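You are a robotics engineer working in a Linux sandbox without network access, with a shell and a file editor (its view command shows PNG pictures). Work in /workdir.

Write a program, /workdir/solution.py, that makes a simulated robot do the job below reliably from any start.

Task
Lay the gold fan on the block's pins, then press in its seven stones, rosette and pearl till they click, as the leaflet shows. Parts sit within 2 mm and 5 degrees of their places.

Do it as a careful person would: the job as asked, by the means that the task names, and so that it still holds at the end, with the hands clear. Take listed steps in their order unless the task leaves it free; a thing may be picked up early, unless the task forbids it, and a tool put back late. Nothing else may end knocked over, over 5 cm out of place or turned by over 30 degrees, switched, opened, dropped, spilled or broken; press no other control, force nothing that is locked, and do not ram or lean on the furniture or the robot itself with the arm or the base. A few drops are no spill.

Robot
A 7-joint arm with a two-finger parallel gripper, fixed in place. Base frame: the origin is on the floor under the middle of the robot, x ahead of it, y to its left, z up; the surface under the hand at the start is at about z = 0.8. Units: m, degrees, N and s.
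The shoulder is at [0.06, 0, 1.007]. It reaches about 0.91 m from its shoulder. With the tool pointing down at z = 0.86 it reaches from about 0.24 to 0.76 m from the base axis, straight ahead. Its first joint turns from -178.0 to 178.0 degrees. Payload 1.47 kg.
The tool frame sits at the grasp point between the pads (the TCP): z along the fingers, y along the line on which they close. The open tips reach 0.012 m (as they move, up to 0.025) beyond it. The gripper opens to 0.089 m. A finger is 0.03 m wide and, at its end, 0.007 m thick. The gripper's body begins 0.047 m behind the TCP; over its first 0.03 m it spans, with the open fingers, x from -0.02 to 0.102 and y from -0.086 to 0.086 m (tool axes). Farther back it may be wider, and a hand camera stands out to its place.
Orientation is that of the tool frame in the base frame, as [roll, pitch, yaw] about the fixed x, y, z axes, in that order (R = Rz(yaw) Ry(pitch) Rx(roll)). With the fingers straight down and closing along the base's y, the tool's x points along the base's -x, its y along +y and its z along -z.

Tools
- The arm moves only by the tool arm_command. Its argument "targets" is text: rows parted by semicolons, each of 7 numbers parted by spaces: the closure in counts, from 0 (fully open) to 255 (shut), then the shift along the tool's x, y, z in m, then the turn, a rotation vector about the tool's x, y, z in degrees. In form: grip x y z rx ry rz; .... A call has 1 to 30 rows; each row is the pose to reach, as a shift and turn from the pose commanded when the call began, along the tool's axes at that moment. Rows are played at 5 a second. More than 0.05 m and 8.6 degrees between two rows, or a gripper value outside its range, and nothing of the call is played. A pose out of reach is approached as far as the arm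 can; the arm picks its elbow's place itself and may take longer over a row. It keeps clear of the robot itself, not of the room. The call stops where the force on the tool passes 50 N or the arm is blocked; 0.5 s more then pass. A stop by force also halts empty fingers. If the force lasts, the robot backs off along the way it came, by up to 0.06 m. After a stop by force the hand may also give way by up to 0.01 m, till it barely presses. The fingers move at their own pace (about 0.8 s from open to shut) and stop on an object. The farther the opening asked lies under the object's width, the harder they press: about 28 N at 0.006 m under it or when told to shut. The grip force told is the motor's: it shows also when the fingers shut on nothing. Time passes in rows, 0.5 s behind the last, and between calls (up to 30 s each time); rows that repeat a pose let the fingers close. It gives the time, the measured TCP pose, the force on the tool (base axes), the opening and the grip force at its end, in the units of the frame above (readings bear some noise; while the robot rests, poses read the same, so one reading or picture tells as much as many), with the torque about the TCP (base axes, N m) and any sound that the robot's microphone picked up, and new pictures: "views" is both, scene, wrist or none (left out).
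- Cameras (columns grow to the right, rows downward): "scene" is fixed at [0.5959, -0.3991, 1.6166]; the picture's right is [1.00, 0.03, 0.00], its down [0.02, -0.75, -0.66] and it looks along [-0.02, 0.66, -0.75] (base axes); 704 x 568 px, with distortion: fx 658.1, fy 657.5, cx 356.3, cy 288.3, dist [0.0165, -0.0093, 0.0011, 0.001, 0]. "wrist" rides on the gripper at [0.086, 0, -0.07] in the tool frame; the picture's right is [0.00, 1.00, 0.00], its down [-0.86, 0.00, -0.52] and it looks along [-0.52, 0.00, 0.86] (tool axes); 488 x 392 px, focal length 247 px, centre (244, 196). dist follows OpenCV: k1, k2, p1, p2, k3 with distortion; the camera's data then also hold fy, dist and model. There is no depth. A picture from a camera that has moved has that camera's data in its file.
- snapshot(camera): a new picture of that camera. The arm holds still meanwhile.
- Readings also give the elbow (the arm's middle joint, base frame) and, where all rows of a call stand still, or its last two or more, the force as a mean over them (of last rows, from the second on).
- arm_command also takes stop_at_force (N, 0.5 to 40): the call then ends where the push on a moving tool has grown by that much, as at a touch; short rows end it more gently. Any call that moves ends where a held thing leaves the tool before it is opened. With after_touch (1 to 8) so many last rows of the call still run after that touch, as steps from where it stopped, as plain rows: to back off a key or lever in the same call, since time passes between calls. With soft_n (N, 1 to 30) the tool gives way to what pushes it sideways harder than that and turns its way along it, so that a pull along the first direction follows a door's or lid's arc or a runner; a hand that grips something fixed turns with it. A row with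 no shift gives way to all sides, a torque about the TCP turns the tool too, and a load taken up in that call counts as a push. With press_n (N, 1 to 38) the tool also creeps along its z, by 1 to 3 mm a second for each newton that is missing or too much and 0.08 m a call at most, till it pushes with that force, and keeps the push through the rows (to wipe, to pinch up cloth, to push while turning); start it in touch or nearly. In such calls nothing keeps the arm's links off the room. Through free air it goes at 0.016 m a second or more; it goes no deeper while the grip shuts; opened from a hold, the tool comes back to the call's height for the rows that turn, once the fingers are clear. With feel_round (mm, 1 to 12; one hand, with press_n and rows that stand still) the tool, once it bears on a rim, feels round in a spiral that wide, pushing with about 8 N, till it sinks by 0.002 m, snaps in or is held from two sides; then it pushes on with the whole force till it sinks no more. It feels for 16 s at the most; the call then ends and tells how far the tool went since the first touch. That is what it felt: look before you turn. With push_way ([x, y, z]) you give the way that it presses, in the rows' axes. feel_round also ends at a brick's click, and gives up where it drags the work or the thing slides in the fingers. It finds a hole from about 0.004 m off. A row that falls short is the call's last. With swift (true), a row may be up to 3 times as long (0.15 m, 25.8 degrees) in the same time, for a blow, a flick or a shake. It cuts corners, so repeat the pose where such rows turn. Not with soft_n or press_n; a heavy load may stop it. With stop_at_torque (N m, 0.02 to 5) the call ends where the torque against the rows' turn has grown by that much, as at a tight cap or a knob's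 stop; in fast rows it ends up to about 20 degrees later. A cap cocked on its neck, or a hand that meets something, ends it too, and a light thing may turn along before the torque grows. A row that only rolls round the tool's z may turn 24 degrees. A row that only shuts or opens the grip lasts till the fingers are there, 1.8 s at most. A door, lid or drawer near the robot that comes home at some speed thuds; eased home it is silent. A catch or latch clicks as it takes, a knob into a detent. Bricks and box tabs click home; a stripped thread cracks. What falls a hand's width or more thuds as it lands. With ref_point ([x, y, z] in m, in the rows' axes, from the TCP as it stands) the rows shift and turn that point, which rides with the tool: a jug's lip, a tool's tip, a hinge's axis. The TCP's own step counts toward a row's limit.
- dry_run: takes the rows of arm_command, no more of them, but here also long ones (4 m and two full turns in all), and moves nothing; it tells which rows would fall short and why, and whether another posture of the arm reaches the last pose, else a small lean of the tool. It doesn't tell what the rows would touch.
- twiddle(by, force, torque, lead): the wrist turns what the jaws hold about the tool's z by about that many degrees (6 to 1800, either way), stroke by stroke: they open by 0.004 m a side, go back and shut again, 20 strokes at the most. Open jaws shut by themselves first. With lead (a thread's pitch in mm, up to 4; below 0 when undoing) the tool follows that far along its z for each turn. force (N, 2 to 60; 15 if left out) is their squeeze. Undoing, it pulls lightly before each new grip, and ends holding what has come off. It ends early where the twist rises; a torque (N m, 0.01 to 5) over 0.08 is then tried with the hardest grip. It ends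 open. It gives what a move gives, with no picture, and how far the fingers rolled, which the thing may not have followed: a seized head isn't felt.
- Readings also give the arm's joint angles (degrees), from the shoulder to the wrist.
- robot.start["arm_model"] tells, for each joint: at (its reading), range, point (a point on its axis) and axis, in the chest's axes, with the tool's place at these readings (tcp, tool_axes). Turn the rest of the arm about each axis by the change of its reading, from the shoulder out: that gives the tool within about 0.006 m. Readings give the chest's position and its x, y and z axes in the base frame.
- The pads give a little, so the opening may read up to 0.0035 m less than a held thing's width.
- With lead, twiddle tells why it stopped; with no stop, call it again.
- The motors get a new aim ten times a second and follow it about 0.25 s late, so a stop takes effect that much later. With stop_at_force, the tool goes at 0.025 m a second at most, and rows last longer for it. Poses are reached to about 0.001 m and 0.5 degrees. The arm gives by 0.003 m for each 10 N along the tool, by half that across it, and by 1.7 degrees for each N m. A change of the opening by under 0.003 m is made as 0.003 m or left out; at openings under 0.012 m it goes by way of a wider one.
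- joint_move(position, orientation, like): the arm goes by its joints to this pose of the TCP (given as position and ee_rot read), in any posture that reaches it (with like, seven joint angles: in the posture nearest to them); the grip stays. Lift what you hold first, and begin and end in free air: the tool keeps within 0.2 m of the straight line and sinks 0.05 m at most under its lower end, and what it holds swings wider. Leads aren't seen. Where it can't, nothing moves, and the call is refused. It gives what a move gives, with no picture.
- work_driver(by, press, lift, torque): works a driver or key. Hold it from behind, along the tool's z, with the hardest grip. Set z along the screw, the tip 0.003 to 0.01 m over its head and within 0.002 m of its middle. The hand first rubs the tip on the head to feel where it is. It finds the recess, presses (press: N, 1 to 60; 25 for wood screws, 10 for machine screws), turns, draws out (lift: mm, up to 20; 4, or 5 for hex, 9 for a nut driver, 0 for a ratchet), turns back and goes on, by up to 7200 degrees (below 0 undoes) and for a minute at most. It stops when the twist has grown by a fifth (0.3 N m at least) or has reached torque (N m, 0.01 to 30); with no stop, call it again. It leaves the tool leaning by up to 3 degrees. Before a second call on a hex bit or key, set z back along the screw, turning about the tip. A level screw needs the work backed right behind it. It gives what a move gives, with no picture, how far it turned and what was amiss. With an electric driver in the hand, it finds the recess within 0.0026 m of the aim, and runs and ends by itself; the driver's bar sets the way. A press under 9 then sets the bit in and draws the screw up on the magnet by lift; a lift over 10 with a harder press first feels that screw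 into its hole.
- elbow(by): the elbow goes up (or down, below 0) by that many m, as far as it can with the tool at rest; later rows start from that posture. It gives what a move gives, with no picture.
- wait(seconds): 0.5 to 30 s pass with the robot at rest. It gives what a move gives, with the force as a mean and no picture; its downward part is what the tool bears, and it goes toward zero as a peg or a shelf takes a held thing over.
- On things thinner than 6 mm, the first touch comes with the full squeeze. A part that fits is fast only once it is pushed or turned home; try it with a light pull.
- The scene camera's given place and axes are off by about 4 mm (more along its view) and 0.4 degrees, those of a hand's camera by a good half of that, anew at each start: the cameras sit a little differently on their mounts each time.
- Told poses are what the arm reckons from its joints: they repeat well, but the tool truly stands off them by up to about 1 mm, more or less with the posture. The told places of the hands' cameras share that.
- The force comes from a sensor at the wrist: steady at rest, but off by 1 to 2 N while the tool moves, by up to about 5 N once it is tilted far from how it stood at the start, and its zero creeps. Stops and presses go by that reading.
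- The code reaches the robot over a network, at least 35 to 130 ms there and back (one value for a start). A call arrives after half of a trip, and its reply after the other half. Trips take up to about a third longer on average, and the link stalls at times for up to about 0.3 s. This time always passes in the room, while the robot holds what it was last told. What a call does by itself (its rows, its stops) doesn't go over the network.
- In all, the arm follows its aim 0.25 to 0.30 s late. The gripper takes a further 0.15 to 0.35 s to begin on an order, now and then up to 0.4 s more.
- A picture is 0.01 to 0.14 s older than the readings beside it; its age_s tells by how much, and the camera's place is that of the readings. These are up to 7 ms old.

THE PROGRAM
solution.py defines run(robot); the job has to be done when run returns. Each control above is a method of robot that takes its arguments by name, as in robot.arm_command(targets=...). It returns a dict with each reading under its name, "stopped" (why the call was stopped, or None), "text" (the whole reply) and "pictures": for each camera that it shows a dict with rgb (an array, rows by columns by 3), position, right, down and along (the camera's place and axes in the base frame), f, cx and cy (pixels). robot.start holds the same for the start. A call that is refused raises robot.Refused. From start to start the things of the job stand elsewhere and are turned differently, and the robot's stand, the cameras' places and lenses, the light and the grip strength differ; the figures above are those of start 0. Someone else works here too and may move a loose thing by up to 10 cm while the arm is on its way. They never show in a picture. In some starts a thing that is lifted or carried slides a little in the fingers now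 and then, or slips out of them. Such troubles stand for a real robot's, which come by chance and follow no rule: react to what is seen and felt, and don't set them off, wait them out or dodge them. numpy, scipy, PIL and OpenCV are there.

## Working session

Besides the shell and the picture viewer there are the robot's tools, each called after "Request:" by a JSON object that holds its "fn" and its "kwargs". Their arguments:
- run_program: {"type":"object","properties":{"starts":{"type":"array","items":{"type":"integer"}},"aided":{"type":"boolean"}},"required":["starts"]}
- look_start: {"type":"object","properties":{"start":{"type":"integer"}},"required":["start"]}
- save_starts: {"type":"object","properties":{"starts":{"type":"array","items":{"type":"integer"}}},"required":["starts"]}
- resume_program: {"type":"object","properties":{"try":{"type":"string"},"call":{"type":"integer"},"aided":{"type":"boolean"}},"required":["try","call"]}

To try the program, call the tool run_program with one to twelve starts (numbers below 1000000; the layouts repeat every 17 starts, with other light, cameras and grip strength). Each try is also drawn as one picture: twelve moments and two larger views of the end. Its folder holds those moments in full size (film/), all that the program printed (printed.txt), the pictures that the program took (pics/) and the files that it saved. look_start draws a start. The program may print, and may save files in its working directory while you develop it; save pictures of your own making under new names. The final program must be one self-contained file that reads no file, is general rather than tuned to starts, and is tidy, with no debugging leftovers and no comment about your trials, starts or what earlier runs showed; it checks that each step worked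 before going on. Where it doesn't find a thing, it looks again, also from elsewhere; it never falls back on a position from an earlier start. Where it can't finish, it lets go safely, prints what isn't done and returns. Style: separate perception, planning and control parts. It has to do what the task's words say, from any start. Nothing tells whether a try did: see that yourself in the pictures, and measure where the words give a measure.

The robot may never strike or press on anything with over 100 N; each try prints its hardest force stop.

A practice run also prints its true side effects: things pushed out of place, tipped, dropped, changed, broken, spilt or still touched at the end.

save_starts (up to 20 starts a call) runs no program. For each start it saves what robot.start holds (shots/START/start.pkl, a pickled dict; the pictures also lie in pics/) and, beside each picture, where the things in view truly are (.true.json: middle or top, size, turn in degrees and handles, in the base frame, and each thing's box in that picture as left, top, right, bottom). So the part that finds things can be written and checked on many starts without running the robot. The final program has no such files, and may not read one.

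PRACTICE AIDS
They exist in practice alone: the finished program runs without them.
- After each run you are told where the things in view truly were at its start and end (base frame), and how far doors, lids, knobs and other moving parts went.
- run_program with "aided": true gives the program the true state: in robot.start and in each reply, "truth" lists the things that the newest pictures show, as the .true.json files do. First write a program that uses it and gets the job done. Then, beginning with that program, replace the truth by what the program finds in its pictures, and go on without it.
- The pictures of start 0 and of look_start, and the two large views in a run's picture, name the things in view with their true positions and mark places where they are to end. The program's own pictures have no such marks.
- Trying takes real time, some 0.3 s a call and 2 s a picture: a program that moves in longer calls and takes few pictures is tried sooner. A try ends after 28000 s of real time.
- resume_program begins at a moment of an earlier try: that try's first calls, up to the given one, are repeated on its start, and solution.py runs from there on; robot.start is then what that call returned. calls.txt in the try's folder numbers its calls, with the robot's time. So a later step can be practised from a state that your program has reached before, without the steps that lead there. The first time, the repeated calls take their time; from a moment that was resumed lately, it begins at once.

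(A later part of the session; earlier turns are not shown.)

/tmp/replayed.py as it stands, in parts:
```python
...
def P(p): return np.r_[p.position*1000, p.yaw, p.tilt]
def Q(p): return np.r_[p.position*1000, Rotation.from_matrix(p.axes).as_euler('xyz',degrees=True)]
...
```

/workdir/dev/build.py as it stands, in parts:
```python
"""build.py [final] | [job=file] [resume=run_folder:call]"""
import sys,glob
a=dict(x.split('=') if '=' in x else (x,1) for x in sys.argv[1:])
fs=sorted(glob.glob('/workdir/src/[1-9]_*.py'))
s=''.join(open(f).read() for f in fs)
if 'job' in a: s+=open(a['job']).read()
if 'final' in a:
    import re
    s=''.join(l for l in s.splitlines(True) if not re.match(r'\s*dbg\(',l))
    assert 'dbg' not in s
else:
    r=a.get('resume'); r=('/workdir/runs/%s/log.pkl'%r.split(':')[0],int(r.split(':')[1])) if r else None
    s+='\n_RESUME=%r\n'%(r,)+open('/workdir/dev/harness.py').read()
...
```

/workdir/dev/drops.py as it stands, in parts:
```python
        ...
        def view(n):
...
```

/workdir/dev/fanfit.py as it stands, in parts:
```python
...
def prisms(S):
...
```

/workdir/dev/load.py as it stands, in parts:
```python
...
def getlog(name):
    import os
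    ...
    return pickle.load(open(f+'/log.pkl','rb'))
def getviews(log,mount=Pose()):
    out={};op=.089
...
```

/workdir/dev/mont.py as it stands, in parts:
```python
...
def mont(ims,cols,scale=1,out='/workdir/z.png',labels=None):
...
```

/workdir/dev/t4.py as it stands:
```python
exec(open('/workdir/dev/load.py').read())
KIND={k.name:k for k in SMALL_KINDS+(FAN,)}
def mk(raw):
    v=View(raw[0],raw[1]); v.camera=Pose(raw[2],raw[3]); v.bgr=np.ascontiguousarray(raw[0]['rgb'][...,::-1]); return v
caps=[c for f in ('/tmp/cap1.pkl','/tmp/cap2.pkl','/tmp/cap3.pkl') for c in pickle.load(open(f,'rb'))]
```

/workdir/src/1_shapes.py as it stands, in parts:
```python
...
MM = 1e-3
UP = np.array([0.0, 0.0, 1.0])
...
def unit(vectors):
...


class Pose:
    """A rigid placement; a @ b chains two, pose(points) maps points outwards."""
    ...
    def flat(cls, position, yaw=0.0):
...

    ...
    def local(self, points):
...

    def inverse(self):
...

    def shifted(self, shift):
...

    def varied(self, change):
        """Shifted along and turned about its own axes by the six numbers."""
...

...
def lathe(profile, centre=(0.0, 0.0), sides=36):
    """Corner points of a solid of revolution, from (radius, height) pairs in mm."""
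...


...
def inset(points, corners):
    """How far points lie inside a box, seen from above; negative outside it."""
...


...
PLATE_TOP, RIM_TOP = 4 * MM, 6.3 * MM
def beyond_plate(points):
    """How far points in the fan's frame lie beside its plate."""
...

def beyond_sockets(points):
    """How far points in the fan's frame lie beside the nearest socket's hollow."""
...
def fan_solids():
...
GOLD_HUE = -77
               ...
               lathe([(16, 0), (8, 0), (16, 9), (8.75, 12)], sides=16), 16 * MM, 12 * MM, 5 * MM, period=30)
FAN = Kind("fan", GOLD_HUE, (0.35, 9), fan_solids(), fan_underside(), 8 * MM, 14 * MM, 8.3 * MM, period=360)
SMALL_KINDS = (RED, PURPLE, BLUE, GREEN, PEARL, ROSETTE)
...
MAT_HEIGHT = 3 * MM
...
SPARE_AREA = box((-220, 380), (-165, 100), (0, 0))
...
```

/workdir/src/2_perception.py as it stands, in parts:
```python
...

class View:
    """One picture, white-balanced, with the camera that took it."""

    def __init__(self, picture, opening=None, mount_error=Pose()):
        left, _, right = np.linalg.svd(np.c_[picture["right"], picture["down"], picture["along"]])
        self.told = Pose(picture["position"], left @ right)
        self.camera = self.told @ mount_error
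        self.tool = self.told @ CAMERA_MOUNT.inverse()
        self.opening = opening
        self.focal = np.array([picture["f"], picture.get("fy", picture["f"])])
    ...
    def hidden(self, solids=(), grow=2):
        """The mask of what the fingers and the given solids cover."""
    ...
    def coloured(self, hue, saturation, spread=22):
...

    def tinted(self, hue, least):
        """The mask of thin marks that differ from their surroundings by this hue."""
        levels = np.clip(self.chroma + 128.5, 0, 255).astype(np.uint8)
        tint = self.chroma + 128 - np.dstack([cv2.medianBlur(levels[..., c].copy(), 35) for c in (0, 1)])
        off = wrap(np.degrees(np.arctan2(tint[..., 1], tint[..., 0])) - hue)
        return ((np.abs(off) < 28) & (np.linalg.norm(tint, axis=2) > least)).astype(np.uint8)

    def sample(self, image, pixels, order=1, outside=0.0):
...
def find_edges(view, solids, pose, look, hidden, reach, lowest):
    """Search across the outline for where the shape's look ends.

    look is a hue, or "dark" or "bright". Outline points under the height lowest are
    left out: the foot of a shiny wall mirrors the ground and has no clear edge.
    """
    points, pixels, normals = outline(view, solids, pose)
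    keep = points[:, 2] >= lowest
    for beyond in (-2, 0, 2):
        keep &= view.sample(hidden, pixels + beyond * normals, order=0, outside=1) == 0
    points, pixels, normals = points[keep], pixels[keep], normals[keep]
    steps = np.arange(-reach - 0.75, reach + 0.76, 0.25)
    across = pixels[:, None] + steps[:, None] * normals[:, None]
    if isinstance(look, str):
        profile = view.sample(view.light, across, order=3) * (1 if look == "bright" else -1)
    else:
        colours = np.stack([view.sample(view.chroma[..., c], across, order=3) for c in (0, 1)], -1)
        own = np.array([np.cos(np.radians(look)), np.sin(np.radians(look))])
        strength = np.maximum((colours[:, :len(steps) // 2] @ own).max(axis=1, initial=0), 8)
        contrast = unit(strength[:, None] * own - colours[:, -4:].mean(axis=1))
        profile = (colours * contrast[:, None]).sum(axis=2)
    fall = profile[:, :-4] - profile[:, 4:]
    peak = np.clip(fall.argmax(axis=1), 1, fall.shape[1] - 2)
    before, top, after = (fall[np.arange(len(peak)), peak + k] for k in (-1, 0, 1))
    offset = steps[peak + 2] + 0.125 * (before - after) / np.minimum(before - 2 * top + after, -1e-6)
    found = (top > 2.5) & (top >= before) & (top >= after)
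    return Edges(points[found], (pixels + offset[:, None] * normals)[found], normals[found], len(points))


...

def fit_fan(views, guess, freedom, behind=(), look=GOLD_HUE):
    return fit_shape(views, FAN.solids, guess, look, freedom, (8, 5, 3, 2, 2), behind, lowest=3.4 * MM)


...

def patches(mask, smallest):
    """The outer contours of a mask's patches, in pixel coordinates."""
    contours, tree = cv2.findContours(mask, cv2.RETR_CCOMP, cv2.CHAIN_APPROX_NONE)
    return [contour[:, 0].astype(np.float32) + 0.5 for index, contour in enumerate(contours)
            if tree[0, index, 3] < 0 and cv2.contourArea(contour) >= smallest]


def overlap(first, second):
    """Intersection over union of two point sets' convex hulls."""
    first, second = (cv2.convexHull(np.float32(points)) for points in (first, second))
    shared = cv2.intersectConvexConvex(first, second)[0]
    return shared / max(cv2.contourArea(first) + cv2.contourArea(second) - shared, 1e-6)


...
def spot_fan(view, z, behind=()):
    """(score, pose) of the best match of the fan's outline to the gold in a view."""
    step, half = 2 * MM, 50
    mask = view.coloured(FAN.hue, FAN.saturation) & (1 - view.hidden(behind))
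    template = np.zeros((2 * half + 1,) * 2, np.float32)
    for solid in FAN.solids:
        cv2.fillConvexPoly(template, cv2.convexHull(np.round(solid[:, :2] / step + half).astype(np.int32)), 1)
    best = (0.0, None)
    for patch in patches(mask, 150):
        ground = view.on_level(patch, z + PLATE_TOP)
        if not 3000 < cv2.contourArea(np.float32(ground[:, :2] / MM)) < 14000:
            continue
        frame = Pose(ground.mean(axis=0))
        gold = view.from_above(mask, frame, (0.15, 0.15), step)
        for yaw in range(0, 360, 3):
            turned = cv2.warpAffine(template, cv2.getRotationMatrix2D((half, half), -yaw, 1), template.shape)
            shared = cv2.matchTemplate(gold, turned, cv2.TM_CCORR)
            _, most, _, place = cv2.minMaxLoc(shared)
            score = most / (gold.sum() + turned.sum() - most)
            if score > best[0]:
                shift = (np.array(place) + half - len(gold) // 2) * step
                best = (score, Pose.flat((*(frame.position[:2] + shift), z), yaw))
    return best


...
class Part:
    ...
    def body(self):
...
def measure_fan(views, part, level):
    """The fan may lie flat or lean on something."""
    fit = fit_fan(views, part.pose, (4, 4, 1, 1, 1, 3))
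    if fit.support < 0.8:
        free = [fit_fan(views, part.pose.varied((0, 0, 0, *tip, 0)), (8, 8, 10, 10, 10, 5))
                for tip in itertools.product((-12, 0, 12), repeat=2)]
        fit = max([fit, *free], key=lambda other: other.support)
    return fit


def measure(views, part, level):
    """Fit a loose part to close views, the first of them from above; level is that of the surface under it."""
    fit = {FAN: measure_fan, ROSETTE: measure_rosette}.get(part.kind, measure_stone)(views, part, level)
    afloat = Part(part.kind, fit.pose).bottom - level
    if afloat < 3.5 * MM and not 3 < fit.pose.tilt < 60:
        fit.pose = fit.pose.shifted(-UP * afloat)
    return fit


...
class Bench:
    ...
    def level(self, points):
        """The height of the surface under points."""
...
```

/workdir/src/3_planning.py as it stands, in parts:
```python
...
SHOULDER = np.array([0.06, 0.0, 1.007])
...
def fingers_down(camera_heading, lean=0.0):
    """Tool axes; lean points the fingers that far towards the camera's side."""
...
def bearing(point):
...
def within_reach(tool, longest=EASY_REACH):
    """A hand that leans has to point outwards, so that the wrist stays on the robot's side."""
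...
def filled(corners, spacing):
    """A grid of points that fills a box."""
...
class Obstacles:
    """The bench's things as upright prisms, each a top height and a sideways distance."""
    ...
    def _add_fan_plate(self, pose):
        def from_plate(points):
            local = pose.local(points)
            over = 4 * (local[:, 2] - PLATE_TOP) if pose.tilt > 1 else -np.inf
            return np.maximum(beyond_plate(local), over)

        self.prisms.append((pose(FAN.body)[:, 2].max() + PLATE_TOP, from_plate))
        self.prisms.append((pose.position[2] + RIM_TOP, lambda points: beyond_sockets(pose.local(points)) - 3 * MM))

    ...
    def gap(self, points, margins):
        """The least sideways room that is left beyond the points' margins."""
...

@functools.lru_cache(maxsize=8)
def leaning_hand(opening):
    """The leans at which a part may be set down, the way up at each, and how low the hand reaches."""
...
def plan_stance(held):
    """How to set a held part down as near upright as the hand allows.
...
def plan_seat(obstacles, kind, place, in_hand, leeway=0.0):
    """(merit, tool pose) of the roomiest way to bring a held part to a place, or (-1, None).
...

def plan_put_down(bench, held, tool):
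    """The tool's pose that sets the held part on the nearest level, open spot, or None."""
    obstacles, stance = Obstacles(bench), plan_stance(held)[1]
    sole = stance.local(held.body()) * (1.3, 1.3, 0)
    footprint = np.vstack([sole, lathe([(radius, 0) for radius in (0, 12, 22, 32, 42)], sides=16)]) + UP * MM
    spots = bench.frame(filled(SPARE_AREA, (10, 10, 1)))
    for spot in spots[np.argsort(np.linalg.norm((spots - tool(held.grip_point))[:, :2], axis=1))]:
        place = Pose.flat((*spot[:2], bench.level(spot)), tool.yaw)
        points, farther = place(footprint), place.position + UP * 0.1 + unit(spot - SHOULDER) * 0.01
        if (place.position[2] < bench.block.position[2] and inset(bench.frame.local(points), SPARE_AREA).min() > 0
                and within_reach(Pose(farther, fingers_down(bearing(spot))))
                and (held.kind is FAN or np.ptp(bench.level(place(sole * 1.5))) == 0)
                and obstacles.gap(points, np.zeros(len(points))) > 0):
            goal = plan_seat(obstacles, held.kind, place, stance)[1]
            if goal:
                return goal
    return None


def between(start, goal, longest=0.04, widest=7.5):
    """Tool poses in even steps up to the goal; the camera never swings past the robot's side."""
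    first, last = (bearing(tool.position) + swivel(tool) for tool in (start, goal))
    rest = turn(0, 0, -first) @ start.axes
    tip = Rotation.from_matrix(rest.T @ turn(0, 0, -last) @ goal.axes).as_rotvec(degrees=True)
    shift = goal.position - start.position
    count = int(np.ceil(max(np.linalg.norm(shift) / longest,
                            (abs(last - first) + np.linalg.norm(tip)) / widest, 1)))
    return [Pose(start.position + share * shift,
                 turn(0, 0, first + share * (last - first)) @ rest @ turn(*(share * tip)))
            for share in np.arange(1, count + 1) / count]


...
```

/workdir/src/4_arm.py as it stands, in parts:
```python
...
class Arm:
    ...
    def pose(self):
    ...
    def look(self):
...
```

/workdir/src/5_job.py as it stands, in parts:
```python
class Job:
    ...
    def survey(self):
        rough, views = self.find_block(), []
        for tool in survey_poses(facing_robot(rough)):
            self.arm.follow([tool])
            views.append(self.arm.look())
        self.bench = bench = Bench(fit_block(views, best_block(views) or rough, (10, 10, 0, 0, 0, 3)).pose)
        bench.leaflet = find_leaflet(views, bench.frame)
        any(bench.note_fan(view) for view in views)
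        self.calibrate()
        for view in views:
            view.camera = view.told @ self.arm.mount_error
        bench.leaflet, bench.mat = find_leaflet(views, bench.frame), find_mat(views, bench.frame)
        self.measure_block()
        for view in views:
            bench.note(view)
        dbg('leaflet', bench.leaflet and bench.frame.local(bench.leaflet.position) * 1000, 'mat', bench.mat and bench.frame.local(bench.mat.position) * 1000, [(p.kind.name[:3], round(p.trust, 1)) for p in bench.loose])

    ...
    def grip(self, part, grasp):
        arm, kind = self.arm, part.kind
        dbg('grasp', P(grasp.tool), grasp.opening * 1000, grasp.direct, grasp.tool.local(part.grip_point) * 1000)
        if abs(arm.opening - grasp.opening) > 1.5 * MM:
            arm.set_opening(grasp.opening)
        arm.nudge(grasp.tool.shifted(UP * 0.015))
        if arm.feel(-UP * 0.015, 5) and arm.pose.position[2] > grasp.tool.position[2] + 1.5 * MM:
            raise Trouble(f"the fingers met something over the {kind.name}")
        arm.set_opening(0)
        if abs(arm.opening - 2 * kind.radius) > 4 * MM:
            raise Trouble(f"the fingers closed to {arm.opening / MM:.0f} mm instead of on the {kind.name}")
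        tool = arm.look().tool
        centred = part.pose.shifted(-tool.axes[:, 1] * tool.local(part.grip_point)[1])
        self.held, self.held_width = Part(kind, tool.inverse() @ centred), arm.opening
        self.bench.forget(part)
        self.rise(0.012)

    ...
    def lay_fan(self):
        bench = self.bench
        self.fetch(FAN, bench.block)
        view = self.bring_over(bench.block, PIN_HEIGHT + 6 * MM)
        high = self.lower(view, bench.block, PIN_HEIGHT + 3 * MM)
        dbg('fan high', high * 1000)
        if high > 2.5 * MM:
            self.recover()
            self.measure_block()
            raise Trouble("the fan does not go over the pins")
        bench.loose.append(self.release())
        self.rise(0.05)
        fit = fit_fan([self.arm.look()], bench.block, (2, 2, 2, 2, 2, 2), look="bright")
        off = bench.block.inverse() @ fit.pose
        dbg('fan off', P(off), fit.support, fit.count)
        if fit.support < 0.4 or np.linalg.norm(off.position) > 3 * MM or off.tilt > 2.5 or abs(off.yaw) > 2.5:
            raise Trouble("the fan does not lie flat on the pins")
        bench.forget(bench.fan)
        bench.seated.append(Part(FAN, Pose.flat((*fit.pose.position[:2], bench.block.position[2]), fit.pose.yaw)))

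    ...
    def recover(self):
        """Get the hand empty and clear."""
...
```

View /workdir/z.png

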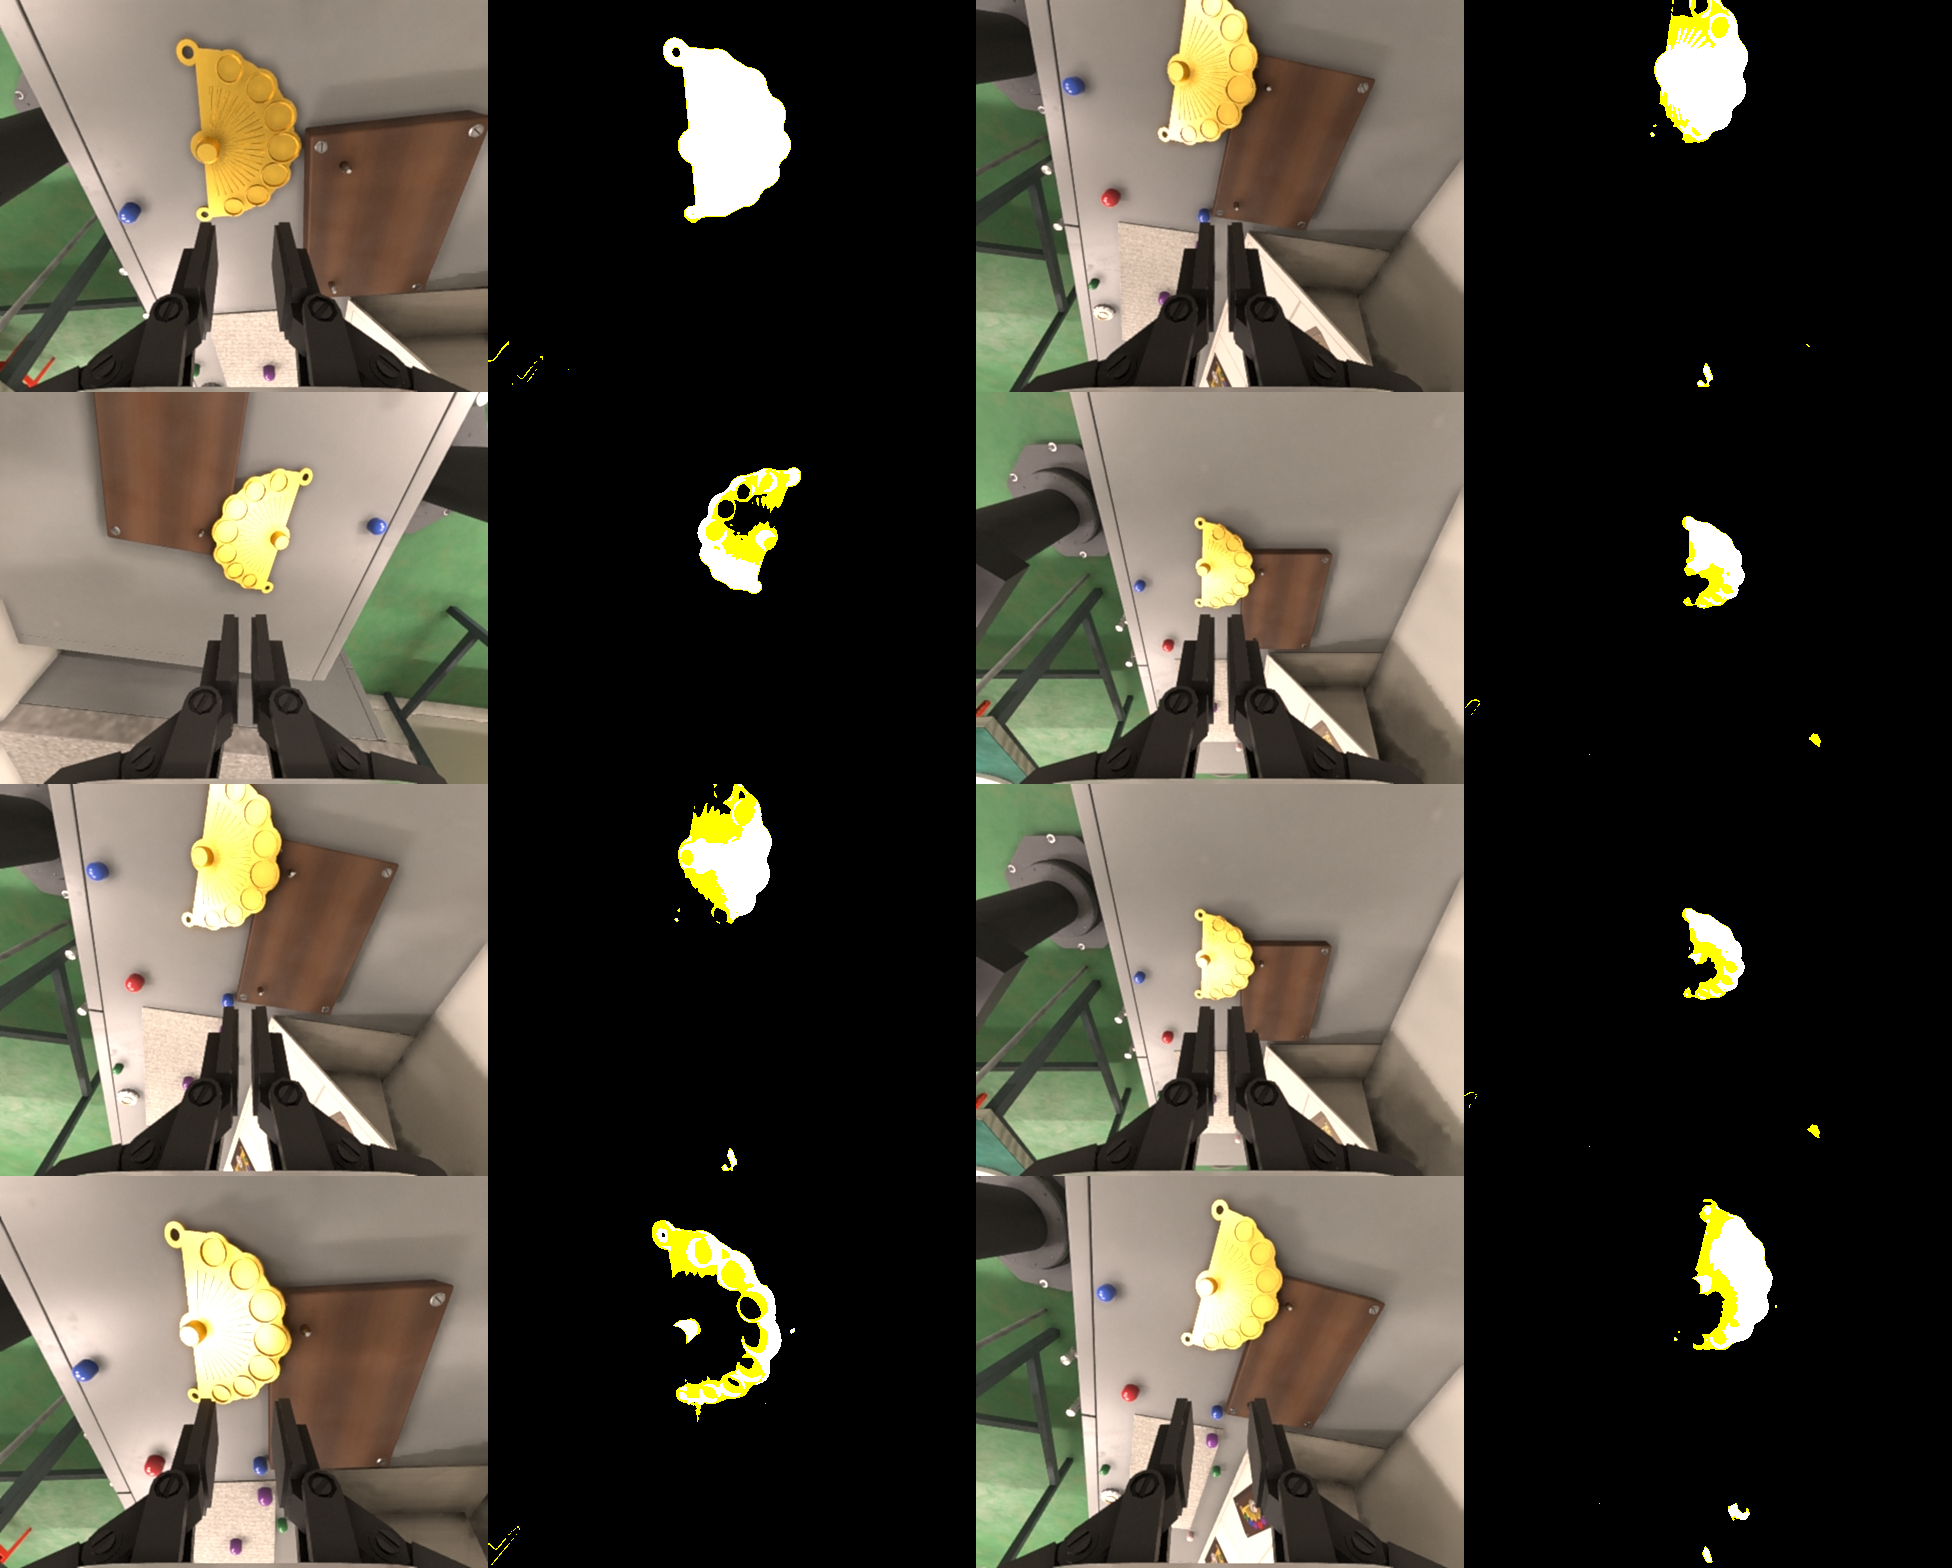

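```bash
cd /workdir; python3 - <<'EOF'
p='src/2_perception.py'; s=open(p).read()
s=s.replace('''    def tinted(self, hue, least):''','''    def tone(self, look):
        """An image in which things that look "dark", "bright" or "gold" stand high; gold may glare white."""
        if look == "gold":
            return self.chroma @ hue_axis(GOLD_HUE) + 1.2 * np.maximum(self.light - 190, 0)
        return self.light if look == "bright" else -self.light

    def gold(self):
        """The mask of gold, with the glare that it surrounds."""
        mask = self.coloured(GOLD_HUE - 8, FAN.saturation, 30)
        hulls = np.zeros_like(mask)
        for patch in patches(cv2.dilate(mask, np.ones((5, 5), np.uint8)), 300):
            cv2.fillConvexPoly(hulls, cv2.convexHull(patch.astype(np.int32)), 1)
        return mask | (hulls & (self.light > 215))

    def tinted(self, hue, least):''')
s=s.replace('''class View:
    """One picture''','''def hue_axis(hue):
    return np.array([np.cos(np.radians(hue)), np.sin(np.radians(hue))])


def patches(mask, smallest):
    """The outer contours of a mask's patches, in pixel coordinates."""
    contours, tree = cv2.findContours(mask, cv2.RETR_CCOMP, cv2.CHAIN_APPROX_NONE)
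    return [contour[:, 0].astype(np.float32) + 0.5 for index, contour in enumerate(contours)
            if tree[0, index, 3] < 0 and cv2.contourArea(contour) >= smallest]


class View:
    """One picture''')
i=s.rindex("def patches("); s=s[:i]+s[s.index("def overlap("):]
s=s.replace('''profile = view.sample(view.light, across, order=3) * (1 if look == "bright" else -1)''','''profile = view.sample(view.tone(look), across, order=3)''')
s=s.replace('''        own = np.array([np.cos(np.radians(look)), np.sin(np.radians(look))])
''','''        own = hue_axis(look)
''')
s=s.replace('''look is a hue, or "dark" or "bright".''','''look is a hue or the name of a tone.''')
s=s.replace("behind=(), look=GOLD_HUE):",'behind=(), look="gold"):')
s=s.replace("mask = view.coloured(FAN.hue, FAN.saturation) & (1 - view.hidden(behind))","mask = view.gold() & (1 - view.hidden(behind))")
open(p,'w').write(s)
p='src/1_shapes.py'; s=open(p).read()
s=s.replace('GOLD_HUE, (0.35, 9), fan_solids()','GOLD_HUE, (0.25, 9), fan_solids()')
open(p,'w').write(s)
EOF
cat > /tmp/a.py <<'EOF'
exec(open('/workdir/dev/t4.py').read())
a=[]
for c in caps:
    if c['kind']!='fan': continue
    vs=[mk(r) for r in c['views']]
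    g=Pose(c['guess'],c['axes']); g=vs[0].tool@g if c['what']=='held' else g
    fr=(3,3,2,3,3,3) if c['what']=='held' else (4,4,1,1,1,3)
    f1=fit_fan(vs,g,fr,look=GOLD_HUE); f2=fit_fan(vs,g,fr)
    sc,p=spot_fan(vs[0],.8)
    print(c['run'],c['what'],np.round(f1.shares,2),np.round(f2.shares,2),P(f1.pose.inverse()@f2.pose),round(float(sc),2))
log=getlog('022_start21'); V=getviews(log)
for n in (31,34,37,53,59,98,100):
    v=V[n]; print(n,[(round(float(s),2),p and P(p)) for s,p in (spot_fan(v,.8),spot_fan(v,.82))])
    p=spot_fan(v,.8)[1]
    if p:
        f=measure_fan([v],Part(FAN,p),.8); print('   ',Q(f.pose),f.support,f.pose(UP*.007))
EOF
python3 /tmp/a.py
```

```text
019_start18 loose [0.82 0.93] [0.82 0.93] [ 0.    0.    0.   -0.    0.01] 0.93
019_start18 held [0.99] [0.99] [-0.01  0.01  0.01  0.    0.03] 0.58
019_start21 loose [1.   0.86] [1.   0.93] [ 0.05  0.06 -0.17  0.1   0.14] 0.94
019_start21 held [0.93] [0.92] [ 0.04  0.03 -0.1   0.03  0.08] 0.57
019_start24 loose [1.   0.88] [0.99 0.97] [ 0.05 -0.02 -0.09 -0.01  0.29] 0.94
019_start24 held [1.] [0.99] [ 0.01 -0.   -0.02 -0.    0.01] 0.57
019_start25 loose [0.97 0.93] [0.97 0.92] [-0.    0.   -0.05 -0.    0.11] 0.94
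019_start25 held [0.89] [0.92] [ 0.01  0.01 -0.   -0.01  0.02] 0.56
019_start26 loose [0.89 0.87] [0.89 0.87] [-0. -0.  0.  0.  0.] 0.93
019_start26 held [0.96] [0.96] [ 0.    0.    0.01 -0.    0.02] 0.57
019_start27 loose [0.98 0.98] [0.98 0.98] [ 0. -0.  0.  0.  0.] 0.94
019_start27 held [0.99] [0.99] [ 0.   -0.   -0.    0.    0.01] 0.57
019_start28 loose [1.   0.96] [1.   0.96] [-0.  0.  0.  0.  0.] 0.94
019_start28 loose [1.   0.95] [0.99 0.91] [ 0.03 -0.01 -0.18 -0.03  0.39] 0.94
019_start28 held [0.95] [0.96] [ 0.   -0.    0.01 -0.01  0.01] 0.57
019_start29 loose [0.93 0.92] [0.92 0.92] [ 0.01 -0.01 -0.03 -0.01  0.03] 0.94
019_start29 held [0.98] [0.98] [ 0.    0.   -0.01 -0.    0.01] 0.57
019_start30 loose [0.98 0.09] [0.98 0.06] [0.   0.   0.02 0.01 0.12] 0.94
019_start30 loose [1.   0.98] [1.   0.96] [ 0.   -0.01 -0.   -0.01  0.04] 0.94
019_start30 held [0.97] [0.98] [ 0.01  0.   -0.01 -0.    0.01] 0.57
019_start31 loose [0.96 0.87] [0.96 0.96] [ 0.08  0.   -0.25  0.01  0.18] 0.94
019_start31 held [0.97] [0.99] [ 0.    0.   -0.01 -0.    0.01] 0.58
019_start32 loose [0.97 0.96] [0.97 0.96] [ 0.   -0.    0.    0.01  0.01] 0.93
019_start32 held [0.97] [0.97] [-0.02  0.01 -0.01  0.01  0.01] 0.61
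019_start33 loose [0.97 0.98] [0.97 0.98] [ 0. -0. -0. -0.  0.] 0.94
019_start33 held [0.98] [0.98] [ 0.   -0.    0.    0.    0.01] 0.57
018_start19 loose [0.98 0.94] [0.96 0.96] [-0.02  0.01 -0.17 -0.01  0.3 ] 0.95
018_start19 held [0.97] [0.98] [-0.01  0.   -0.01  0.    0.  ] 0.58
018_start20 loose [0.96 0.88] [0.97 0.92] [-0.    0.   -0.08  0.    0.13] 0.93
018_start20 held [0.99] [0.99] [-0.  0. -0. -0.  0.] 0.58
018_start22 loose [0.99 0.89] [0.99 0.96] [-0.01 -0.01  0.01  0.02  0.06] 0.94
018_start22 held [0.96] [0.96] [-0.01  0.   -0.01  0.    0.  ] 0.57
018_start23 loose [0.99 0.  ] [0.99 0.  ] [-0.01 -0.   -0.01  0.    0.01] 0.94
018_start23 loose [0.99 0.85] [0.99 0.85] [ 0.   -0.    0.    0.    0.01] 0.94
018_start23 held [0.98] [0.98] [-0.    0.   -0.01 -0.    0.01] 0.56
31 [(0.82, array([364.83, 496.21, 800.  , -48.  ,   0.  ])), (0.76, array([361.69, 497.59, 820.  , -51.  ,   0.  ]))]
    [363.26 496.27 804.97  16.91   0.39 -48.17] 0.9565217391304348 [0.36 0.49 0.81]
34 [(0.91, array([358.37, 497.43, 800.  , -48.  ,   0.  ])), (0.86, array([362.34, 494.99, 820.  , -45.  ,   0.  ]))]
    [361.02 496.14 804.09  19.08   0.14 -48.13] 0.9861111111111112 [0.36 0.49 0.81]
37 [(0.87, array([366.49, 494.74, 800.  , -48.  ,   0.  ])), (0.87, array([359.51, 499.47, 820.  , -48.  ,   0.  ]))]
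    [363.35 496.06 803.83  17.36  -1.29 -48.1 ] 1.0 [0.36 0.49 0.81]
53 [(0.77, array([399.03, 534.85, 800.  , 135.  ,   0.  ])), (0.69, array([361.79, 498.07, 820.  , -51.  ,   0.  ]))]
    [404.8  529.04 796.91   3.28 -17.27 129.99] 0.31443298969072164 [0.41 0.53 0.8 ]
59 [(0.87, array([366.35, 494.35, 800.  , -48.  ,   0.  ])), (0.86, array([359.34, 498.95, 820.  , -51.  ,   0.  ]))]
    [363.64 495.53 802.88  18.48  -1.15 -47.98] 1.0 [0.36 0.49 0.81]
98 [(0.87, array([364.09, 494.15, 800.  , -48.  ,   0.  ])), (0.8, array([362.54, 496.77, 820.  , -51.  ,   0.  ]))]
    [362.87 496.22 804.84  18.31  -0.24 -48.07] 0.9895287958115183 [0.36 0.49 0.81]
100 [(0.88, array([367.49, 497.74, 800.  , -42.  ,   0.  ])), (0.83, array([363.03, 496.93, 820.  , -45.  ,   0.  ]))]
    [362.89 496.28 805.15  16.26   0.35 -48.28] 0.9849246231155779 [0.36 0.49 0.81]
```

```bash
cd /workdir; python3 - <<'EOF'
p='src/2_perception.py'; s=open(p).read()
old=s[s.index("    if fit.support < 0.8:\n        free"):s.index("def measure(views")]
new='''    if fit.support < 0.85:
        leaning = max((fit_fan(views, part.pose.varied((0, 0, 0, *tip, 0)), (8, 8, 10, 10, 10, 5))
                       for tip in itertools.product((-12, 0, 12), repeat=2)), key=lambda other: other.support)
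        if leaning.support > fit.support + 0.1:
            return leaning
    return fit


'''
s=s.replace(old,new)
open(p,'w').write(s)
p='src/3_planning.py'; s=open(p).read()
s=s.replace('''            over = 4 * (local[:, 2] - PLATE_TOP) if pose.tilt > 1 else -np.inf
            return np.maximum(beyond_plate(local), over)
''','''            return np.maximum(beyond_plate(local), 10 * (local[:, 2] - PLATE_TOP - 0.5 * MM))
''')
old=s[s.index("def plan_put_down("):s.index("def between(")]
new='''def plan_put_down(bench, held, tool):
    """The tool's pose that sets the held part on the nearest level, open spot, or None."""
    obstacles, stance = Obstacles(bench), plan_stance(held)[1]
    spots = bench.frame(filled(SPARE_AREA, (10, 10, 1)))
    spots = spots[np.argsort(np.linalg.norm((spots - tool(held.grip_point))[:, :2], axis=1))]
    spots[:, 2] = bench.level(spots)
    sole = stance.local(held.body()) * (1, 1, 0)
    for room, yaw in itertools.product((1.3, 1.1), (tool.yaw, bearing(tool.position))):
        around = lathe([(radius, 0) for radius in np.linspace(0, 25 * room ** 2, 5)], sides=16)
        for spot in spots[spots[:, 2] < bench.block.position[2]]:
            place = Pose.flat(spot, yaw)
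            points, farther = place(np.vstack([sole * room, around]) + UP * MM), spot + unit(spot - SHOULDER) * 0.01
            if (within_reach(Pose(farther + UP * 0.1, fingers_down(bearing(spot))))
                    and inset(bench.frame.local(points), SPARE_AREA).min() > -0.02 * (held.kind is FAN)
                    and (held.kind is FAN or np.ptp(bench.level(place(sole * 1.5 * room))) == 0)
                    and obstacles.gap(points + UP * MAT_HEIGHT, np.zeros(len(points))) > 0):
                goal = plan_seat(obstacles, held.kind, place, stance)[1]
                if goal:
                    return goal
    return None


'''
s=s.replace(old,new)
s=s.replace('''@functools.lru_cache(maxsize=8)
def leaning_hand''','''def gripped(part, tool):
    """The part in the tool's frame, once the pads have centred it and squared it up."""
    pose = tool.inverse() @ part.pose
    grip_point, axis = pose(UP * part.kind.grip_height) * (1, 0, 1), pose.axes[:, 2]
    squared = unit(axis * ((1, 0, 1) if abs(axis[1]) < 0.7 else (0, 1, 0)))
    axes = Rotation.align_vectors([squared], [axis])[0].as_matrix() @ pose.axes
    return Part(part.kind, Pose(grip_point - axes @ UP * part.kind.grip_height, axes))


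@functools.lru_cache(maxsize=8)
def leaning_hand''')
open(p,'w').write(s)
p='src/5_job.py'; s=open(p).read()
s=s.replace('''        tool = arm.look().tool
        centred = part.pose.shifted(-tool.axes[:, 1] * tool.local(part.grip_point)[1])
        self.held, self.held_width = Part(kind, tool.inverse() @ centred), arm.opening
''','''        self.held, self.held_width = gripped(part, arm.look().tool), arm.opening
''')
s=s.replace("if high > 2.5 * MM:\n            self.recover()","if high > 4 * MM:\n            self.recover()")
s=s.replace("round(p.trust, 1))","round(float(p.trust), 1))")
open(p,'w').write(s)
EOF
python3 -c "
import scipy; print(scipy.__version__)"
python3 dev/replay.py 022_start30 2>&1 | tail -5 | cut -c1-200;python3 dev/replay.py 022_start34 2>&1 | tail -5 | cut -c1-200
```

```text
1.16.1
[37] trouble the arm stopped in row 3: the force on the tool changed by as much as was asked
[38] spot [336.76 494.03 832.65  -7.   180.  ] 0.19
Trouble: the arm fell short.
[39] trouble the arm fell short
log ended
[43] trouble the arm fell short
[44] spot [451.66 337.63 831.64 -37.9  180.  ] 0.18
Trouble: the arm fell short.
[45] trouble the arm fell short
replay diverged at 46: arm_command vs snapshot
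```

```bash
cd /workdir; sed -i 's/and obstacles.gap(points + UP \* MAT_HEIGHT, np.zeros(len(points))) > 0):/and obstacles.gap(points + UP * MAT_HEIGHT, np.zeros(len(points))) > 2 * MM):/' src/3_planning.py; python3 dev/build.py
```

```text
1712 lines
```

Request:
{"fn": "run_program", "kwargs": {"starts": [30,21,34]}}

```text
start 30: the program ran to its end; ended at 440 s after 245 calls; force stops 0; side effects: none; picture: runs/023_start30/film.png
truly, at the start (base frame, m): fan setting middle [0.341, 0.481, 0.807], turned 173.0 degrees; green stone middle [0.519, 0.316, 0.81], turned -95.0 degrees; blue stone middle [0.408, 0.302, 0.807], turned 157.0 degrees; purple stone middle [0.553, 0.286, 0.811], turned -14.0 degrees; red stone middle [0.698, 0.139, 0.808], turned -112.0 degrees; purple stone middle [0.632, 0.139, 0.808], turned 156.0 degrees; blue stone middle [0.657, 0.223, 0.807], turned 49.0 degrees; green stone middle [0.452, 0.367, 0.81], turned -113.0 degrees; rosette middle [0.522, 0.209, 0.806], turned -122.0 degrees; pearl middle [0.404, 0.36, 0.808], turned 176.0 degrees
truly, at the end (base frame, m): fan setting middle [0.438, 0.566, 0.827], turned -45.0 degrees; green stone middle [0.398, 0.595, 0.83], turned -113.0 degrees; blue stone middle [0.473, 0.546, 0.83], turned -177.0 degrees; purple stone middle [0.47, 0.567, 0.831], turned 78.0 degrees; red stone middle [0.458, 0.585, 0.831], turned -67.0 degrees; purple stone middle [0.44, 0.597, 0.831], turned -69.0 degrees; blue stone middle [0.418, 0.6, 0.83], turned 37.0 degrees; green stone middle [0.467, 0.525, 0.83], turned -92.0 degrees; rosette middle [0.421, 0.548, 0.834], turned -134.0 degrees; pearl middle [0.421, 0.548, 0.844], turned -171.0 degrees; leaflet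 middle [0.709, 0.407, 0.933], turned -46.0 degrees; clamp nut middle [0.17, 0.856, 0.877], turned -45.0 degrees; pouring funnel middle [0.103, 0.812, 0.893], turned -45.0 degrees
truly, parts that move: left low cupboard door turns from 0 (shut) to 108 (open) degrees: 0 at the start, 0 to 0 on the way, 0 at the end; right low cupboard door turns from 0 (shut) to 108 (open) degrees: 0 at the start, 0 to 0 on the way, 0 at the end
Trouble: there is no room for the hand.
Trouble: there is no room for the hand.
Done: the fan lies on its pins and all nine parts are pressed home.

start 21: the program ran to its end; ended at 368 s after 213 calls; force stops 0; side effects: none; picture: runs/023_start21/film.png
truly, at the start (base frame, m): fan setting middle [0.354, 0.511, 0.807], turned -51.0 degrees; green stone middle [0.588, 0.361, 0.807], turned -162.0 degrees; blue stone middle [0.493, 0.422, 0.807], turned 131.0 degrees; purple stone middle [0.528, 0.392, 0.811], turned -87.0 degrees; red stone middle [0.414, 0.351, 0.808], turned -105.0 degrees; purple stone middle [0.576, 0.288, 0.811], turned 138.0 degrees; blue stone middle [0.317, 0.411, 0.807], turned 125.0 degrees; green stone middle [0.5, 0.224, 0.807], turned 129.0 degrees; rosette middle [0.554, 0.184, 0.806], turned 93.0 degrees; pearl middle [0.724, 0.219, 0.807], turned 163.0 degrees; pouring funnel middle [0.138, 0.777, 0.893], turned -45.0 degrees
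truly, at the end (base frame, m): fan setting middle [0.474, 0.53, 0.827], turned -45.0 degrees; green stone middle [0.503, 0.489, 0.83], turned -51.0 degrees; blue stone middle [0.509, 0.51, 0.83], turned 159.0 degrees; purple stone middle [0.505, 0.531, 0.831], turned -48.0 degrees; red stone middle [0.494, 0.549, 0.831], turned -96.0 degrees; purple stone middle [0.475, 0.561, 0.831], turned 74.0 degrees; blue stone middle [0.454, 0.565, 0.83], turned 56.0 degrees; green stone middle [0.433, 0.559, 0.83], turned 126.0 degrees; rosette middle [0.457, 0.513, 0.834], turned 106.0 degrees; pearl middle [0.457, 0.513, 0.844], turned -128.0 degrees; leaflet middle [0.759, 0.37, 0.933], turned -45.0 degrees; clamp nut middle [0.205, 0.82, 0.877], turned -45.0 degrees; pouring funnel middle [0.138, 0.777, 0.893], turned -45.0 degrees
truly, parts that move: left low cupboard door turns from 0 (shut) to 108 (open) degrees: 0 at the start, 0 to 0 on the way, 0 at the end; right low cupboard door turns from 0 (shut) to 108 (open) degrees: 0 at the start, 0 to 0 on the way, 0 at the end
Trouble: the pearl is not where it was.
Done: the fan lies on its pins and all nine parts are pressed home.

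start 34: the program ran to its end; ended at 415 s after 242 calls; force stops 0; side effects: none; picture: runs/023_start34/film.png
truly, at the start (base frame, m): fan setting middle [0.453, 0.337, 0.807], turned 142.0 degrees; green stone middle [0.533, 0.274, 0.807], turned 145.0 degrees; blue stone middle [0.71, 0.008, 0.809], turned 30.0 degrees; purple stone middle [0.526, 0.164, 0.808], turned 24.0 degrees; red stone middle [0.547, 0.24, 0.808], turned 131.0 degrees; purple stone middle [0.668, 0.07, 0.811], turned 106.0 degrees; blue stone middle [0.702, 0.145, 0.81], turned 46.0 degrees; green stone middle [0.734, -0.03, 0.807], turned -108.0 degrees; rosette middle [0.727, 0.081, 0.809], turned 105.0 degrees; pearl middle [0.663, 0.16, 0.81], turned -28.0 degrees; pouring funnel middle [0.209, 0.636, 0.893], turned -45.0 degrees; clamp nut middle [0.276, 0.679, 0.877], turned -45.0 degrees; mould table middle [0.067, 0.619, 0.907], turned -45.0 degrees
truly, at the end (base frame, m): fan setting middle [0.545, 0.388, 0.827], turned -45.0 degrees; green stone middle [0.574, 0.348, 0.83], turned 174.0 degrees; blue stone middle [0.525, 0.423, 0.83], turned 22.0 degrees; purple stone middle [0.576, 0.39, 0.831], turned 130.0 degrees; red stone middle [0.564, 0.408, 0.831], turned 84.0 degrees; purple stone middle [0.546, 0.42, 0.831], turned 67.0 degrees; blue stone middle [0.579, 0.368, 0.83], turned 148.0 degrees; green stone middle [0.504, 0.417, 0.83], turned -80.0 degrees; rosette middle [0.528, 0.371, 0.834], turned 137.0 degrees; pearl middle [0.528, 0.371, 0.844], turned -10.0 degrees; leaflet middle [0.83, 0.229, 0.933], turned -45.0 degrees; clamp nut middle [0.276, 0.679, 0.877], turned -45.0 degrees; pouring funnel middle [0.209, 0.636,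 0.893], turned -45.0 degrees
truly, parts that move: left low cupboard door turns from 0 (shut) to 108 (open) degrees: 0 at the start, 0 to 0 on the way, 0 at the end; right low cupboard door turns from 0 (shut) to 108 (open) degrees: 0 at the start, 0 to 0 on the way, 0 at the end
Trouble: there is no room for the hand.
Done: the fan lies on its pins and all nine parts are pressed home.
```

```bash
cd /workdir; for s in 30 34; do echo == $s; grep -B4 -A8 trouble runs/023_start$s/dbg.txt | cut -c1-200 ; done; echo; grep -B3 -A3 trouble runs/023_start21/dbg.txt; grep -c spot runs/023*/dbg.txt
```

```text
== 30
[110] pressed [0.96 0.06 0.05] 1 [0.0, -0.6, 0.8] stopped in row 14: the force o
[115] blue stone 1 [656.18 223.21 800.     0.     0.  ] 0.99 69 level 800.0
[117] blue stone 2 [656.21 223.19 800.     0.     0.  ] 0.96 126 level 800.0
[117] grasp [648.39 221.52 830.1   12.   180.  ] 27.0 True [ 8.   0.  22.3]
[122] trouble there is no room for the hand
[123] spot [604.1  273.06 832.51   5.7  180.  ] 0.14
[130] blue stone 1 [612.36 274.13 803.     0.     0.  ] 0.86 59 level 803.0
[132] blue stone 2 [612.36 274.1  803.     0.     0.  ] 0.88 115 level 803.0
[132] grasp [604.41 273.27 833.1    6.   180.  ] 27.0 True [ 8.   0.  22.3]
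[141] held [ 9.2   0.   29.72] -> [ 9.36 -0.02 29.45] 0.23 0.69 24
[141] fan [-0.97  0.86  0.16] 0.02 0.93 218
[143] high 0.12 [0.0, -0.7, 0.7]
[144] pressed [ 0.46 -0.12 -0.9 ] 1 [-0.3, -0.8, -0.1] stopped in row 15: the force o
--
[162] pressed [ 0.57 -0.5  -2.69] 1 [-0.3, -1.0, 1.3] stopped in row 15: the force o
[167] green stone 1 [518.04 315.98 803.     0.     0.  ] 0.95 57 level 803.0
[169] green stone 2 [518.08 315.89 803.     0.     0.  ] 0.91 104 level 803.0
[169] grasp [514.03 312.95 833.08  36.   180.  ] 25.0 True [ 5.   -0.   22.28]
[174] trouble there is no room for the hand
[175] spot [509.66 313.57 832.54  36.1  180.  ] 0.23
[182] green stone 1 [513.61 317.29 803.     0.     0.  ] 0.93 56 level 803.0
[184] green stone 2 [513.6  317.26 803.     0.     0.  ] 0.9 103 level 803.0
[184] grasp [509.56 314.32 833.08  36.   180.  ] 25.0 True [ 5.   -0.   22.28]
[193] held [ 5.16  0.   30.51] -> [ 4.93 -0.1  30.3 ] 0.27 0.74 20
[193] fan [-0.91  0.71  0.14] 0.16 0.95 191
[195] high -0.15 [0.0, -0.5, 0.1]
[196] pressed [ 0.69 -0.37 -2.27] 1 [-0.8, -0.4, 0.7] stopped in row 16: the force o
== 34
[163] pressed [-0.15 -0.01 -2.31] 1 [-0.4, -0.9, 1.0] stopped in row 15: the force o
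[168] green stone 1 [734.31 -29.98 800.     0.     0.  ] 0.79 45 level 800.0
[170] green stone 2 [734.23 -30.1  800.     0.     0.  ] 0.87 94 level 800.0
[170] grasp [729.23 -30.1  830.08   0.   180.  ] 25.0 True [ 5.    0.   22.28]
[175] trouble there is no room for the hand
[176] spot [658.72  68.86 832.27   6.2  180.  ] 0.03
[183] green stone 1 [664.77  69.17 803.     0.     0.  ] 0.65 37 level 803.0
[185] green stone 2 [664.19  69.01 803.     0.     0.  ] 0.73 79 level 803.0
[185] grasp [659.22  68.49 833.08   6.   180.  ] 25.0 True [ 5.    0.   22.28]
[194] held [ 5.22  0.   30.8 ] -> [ 5.05  0.07 30.78] 0.16 0.93 25
[194] fan [ 0.23 -0.01  0.17] -0.2 0.91 164
[196] high -0.18 [-0.3, 0.0, 0.4]
[197] pressed [ 0.01  0.77 -1.73] 1 [0.2, 0.0, -1.6] stopped in row 14: the force o

[177] fan [0.66 0.13 0.48] -0.24 0.86 203
[179] high 0.23 [0.3, -0.3, 1.0]
[185] push 24 -0.01 -1.31 1 [-0.2, -1.0, 2.3]
[189] trouble the pearl is not where it was
[196] pearl 1 [723.5  218.81 800.     0.     0.  ] 0.75 47 level 800.0
[198] pearl 2 [723.69 219.15 800.     0.     0.  ] 0.71 85 level 800.0
[198] grasp [713.71 222.39 830.09 -18.   180.  ] 26.0 True [10.5  -0.   22.29]
runs/023_start21/dbg.txt:0
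runs/023_start30/dbg.txt:2
runs/023_start34/dbg.txt:2
```

```bash
cd /workdir; python3 - <<'EOF'
p='src/3_planning.py'; s=open(p).read()
s=s.replace("self.prisms.append((pose.position[2] + RIM_TOP, lambda points: beyond_sockets(pose.local(points)) - 3 * MM))","""self.prisms.append((pose.position[2] + RIM_TOP - 1.5 * MM,   # the fingertips may touch the sockets' rims
                            lambda points: beyond_sockets(pose.local(points)) - 3 * MM))""")
open(p,'w').write(s)
EOF
cat > /tmp/a.py <<'EOF'
exec(open('/workdir/dev/load.py').read())
log=getlog('023_start21'); V=getviews(log)
ns=[n for n in V if 186<=n<=199]
print(ns,[P(V[n].tool) for n in ns])
mont([V[n].bgr for n in ns],cols=3,labels=[str(n) for n in ns])
EOF
python3 /tmp/a.py; grep leaflet runs/023_start21/dbg.txt
```

```text
[189, 193, 196, 198] [array([655.74, 244.93, 869.43, -17.86, 179.87]), array([699.34, 195.76, 968.53,  48.57, 179.55]), array([657.45, 242.42, 868.89, -17.92, 179.71]), array([716.14, 221.92, 855.52, -17.84, 179.76])]
[15] leaflet [325.65  18.53 -20.  ] mat [249.01 -83.1  -17.  ] [('fan', 1.0), ('red', 1.5), ('pur', 1.9), ('pur', 1.4), ('blu', 1.6), ('blu', 1.6), ('gre', 1.8), ('ros', 0.2), ('gre', 1.2), ('pea', 0.4), ('ros', 0.4)]
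```

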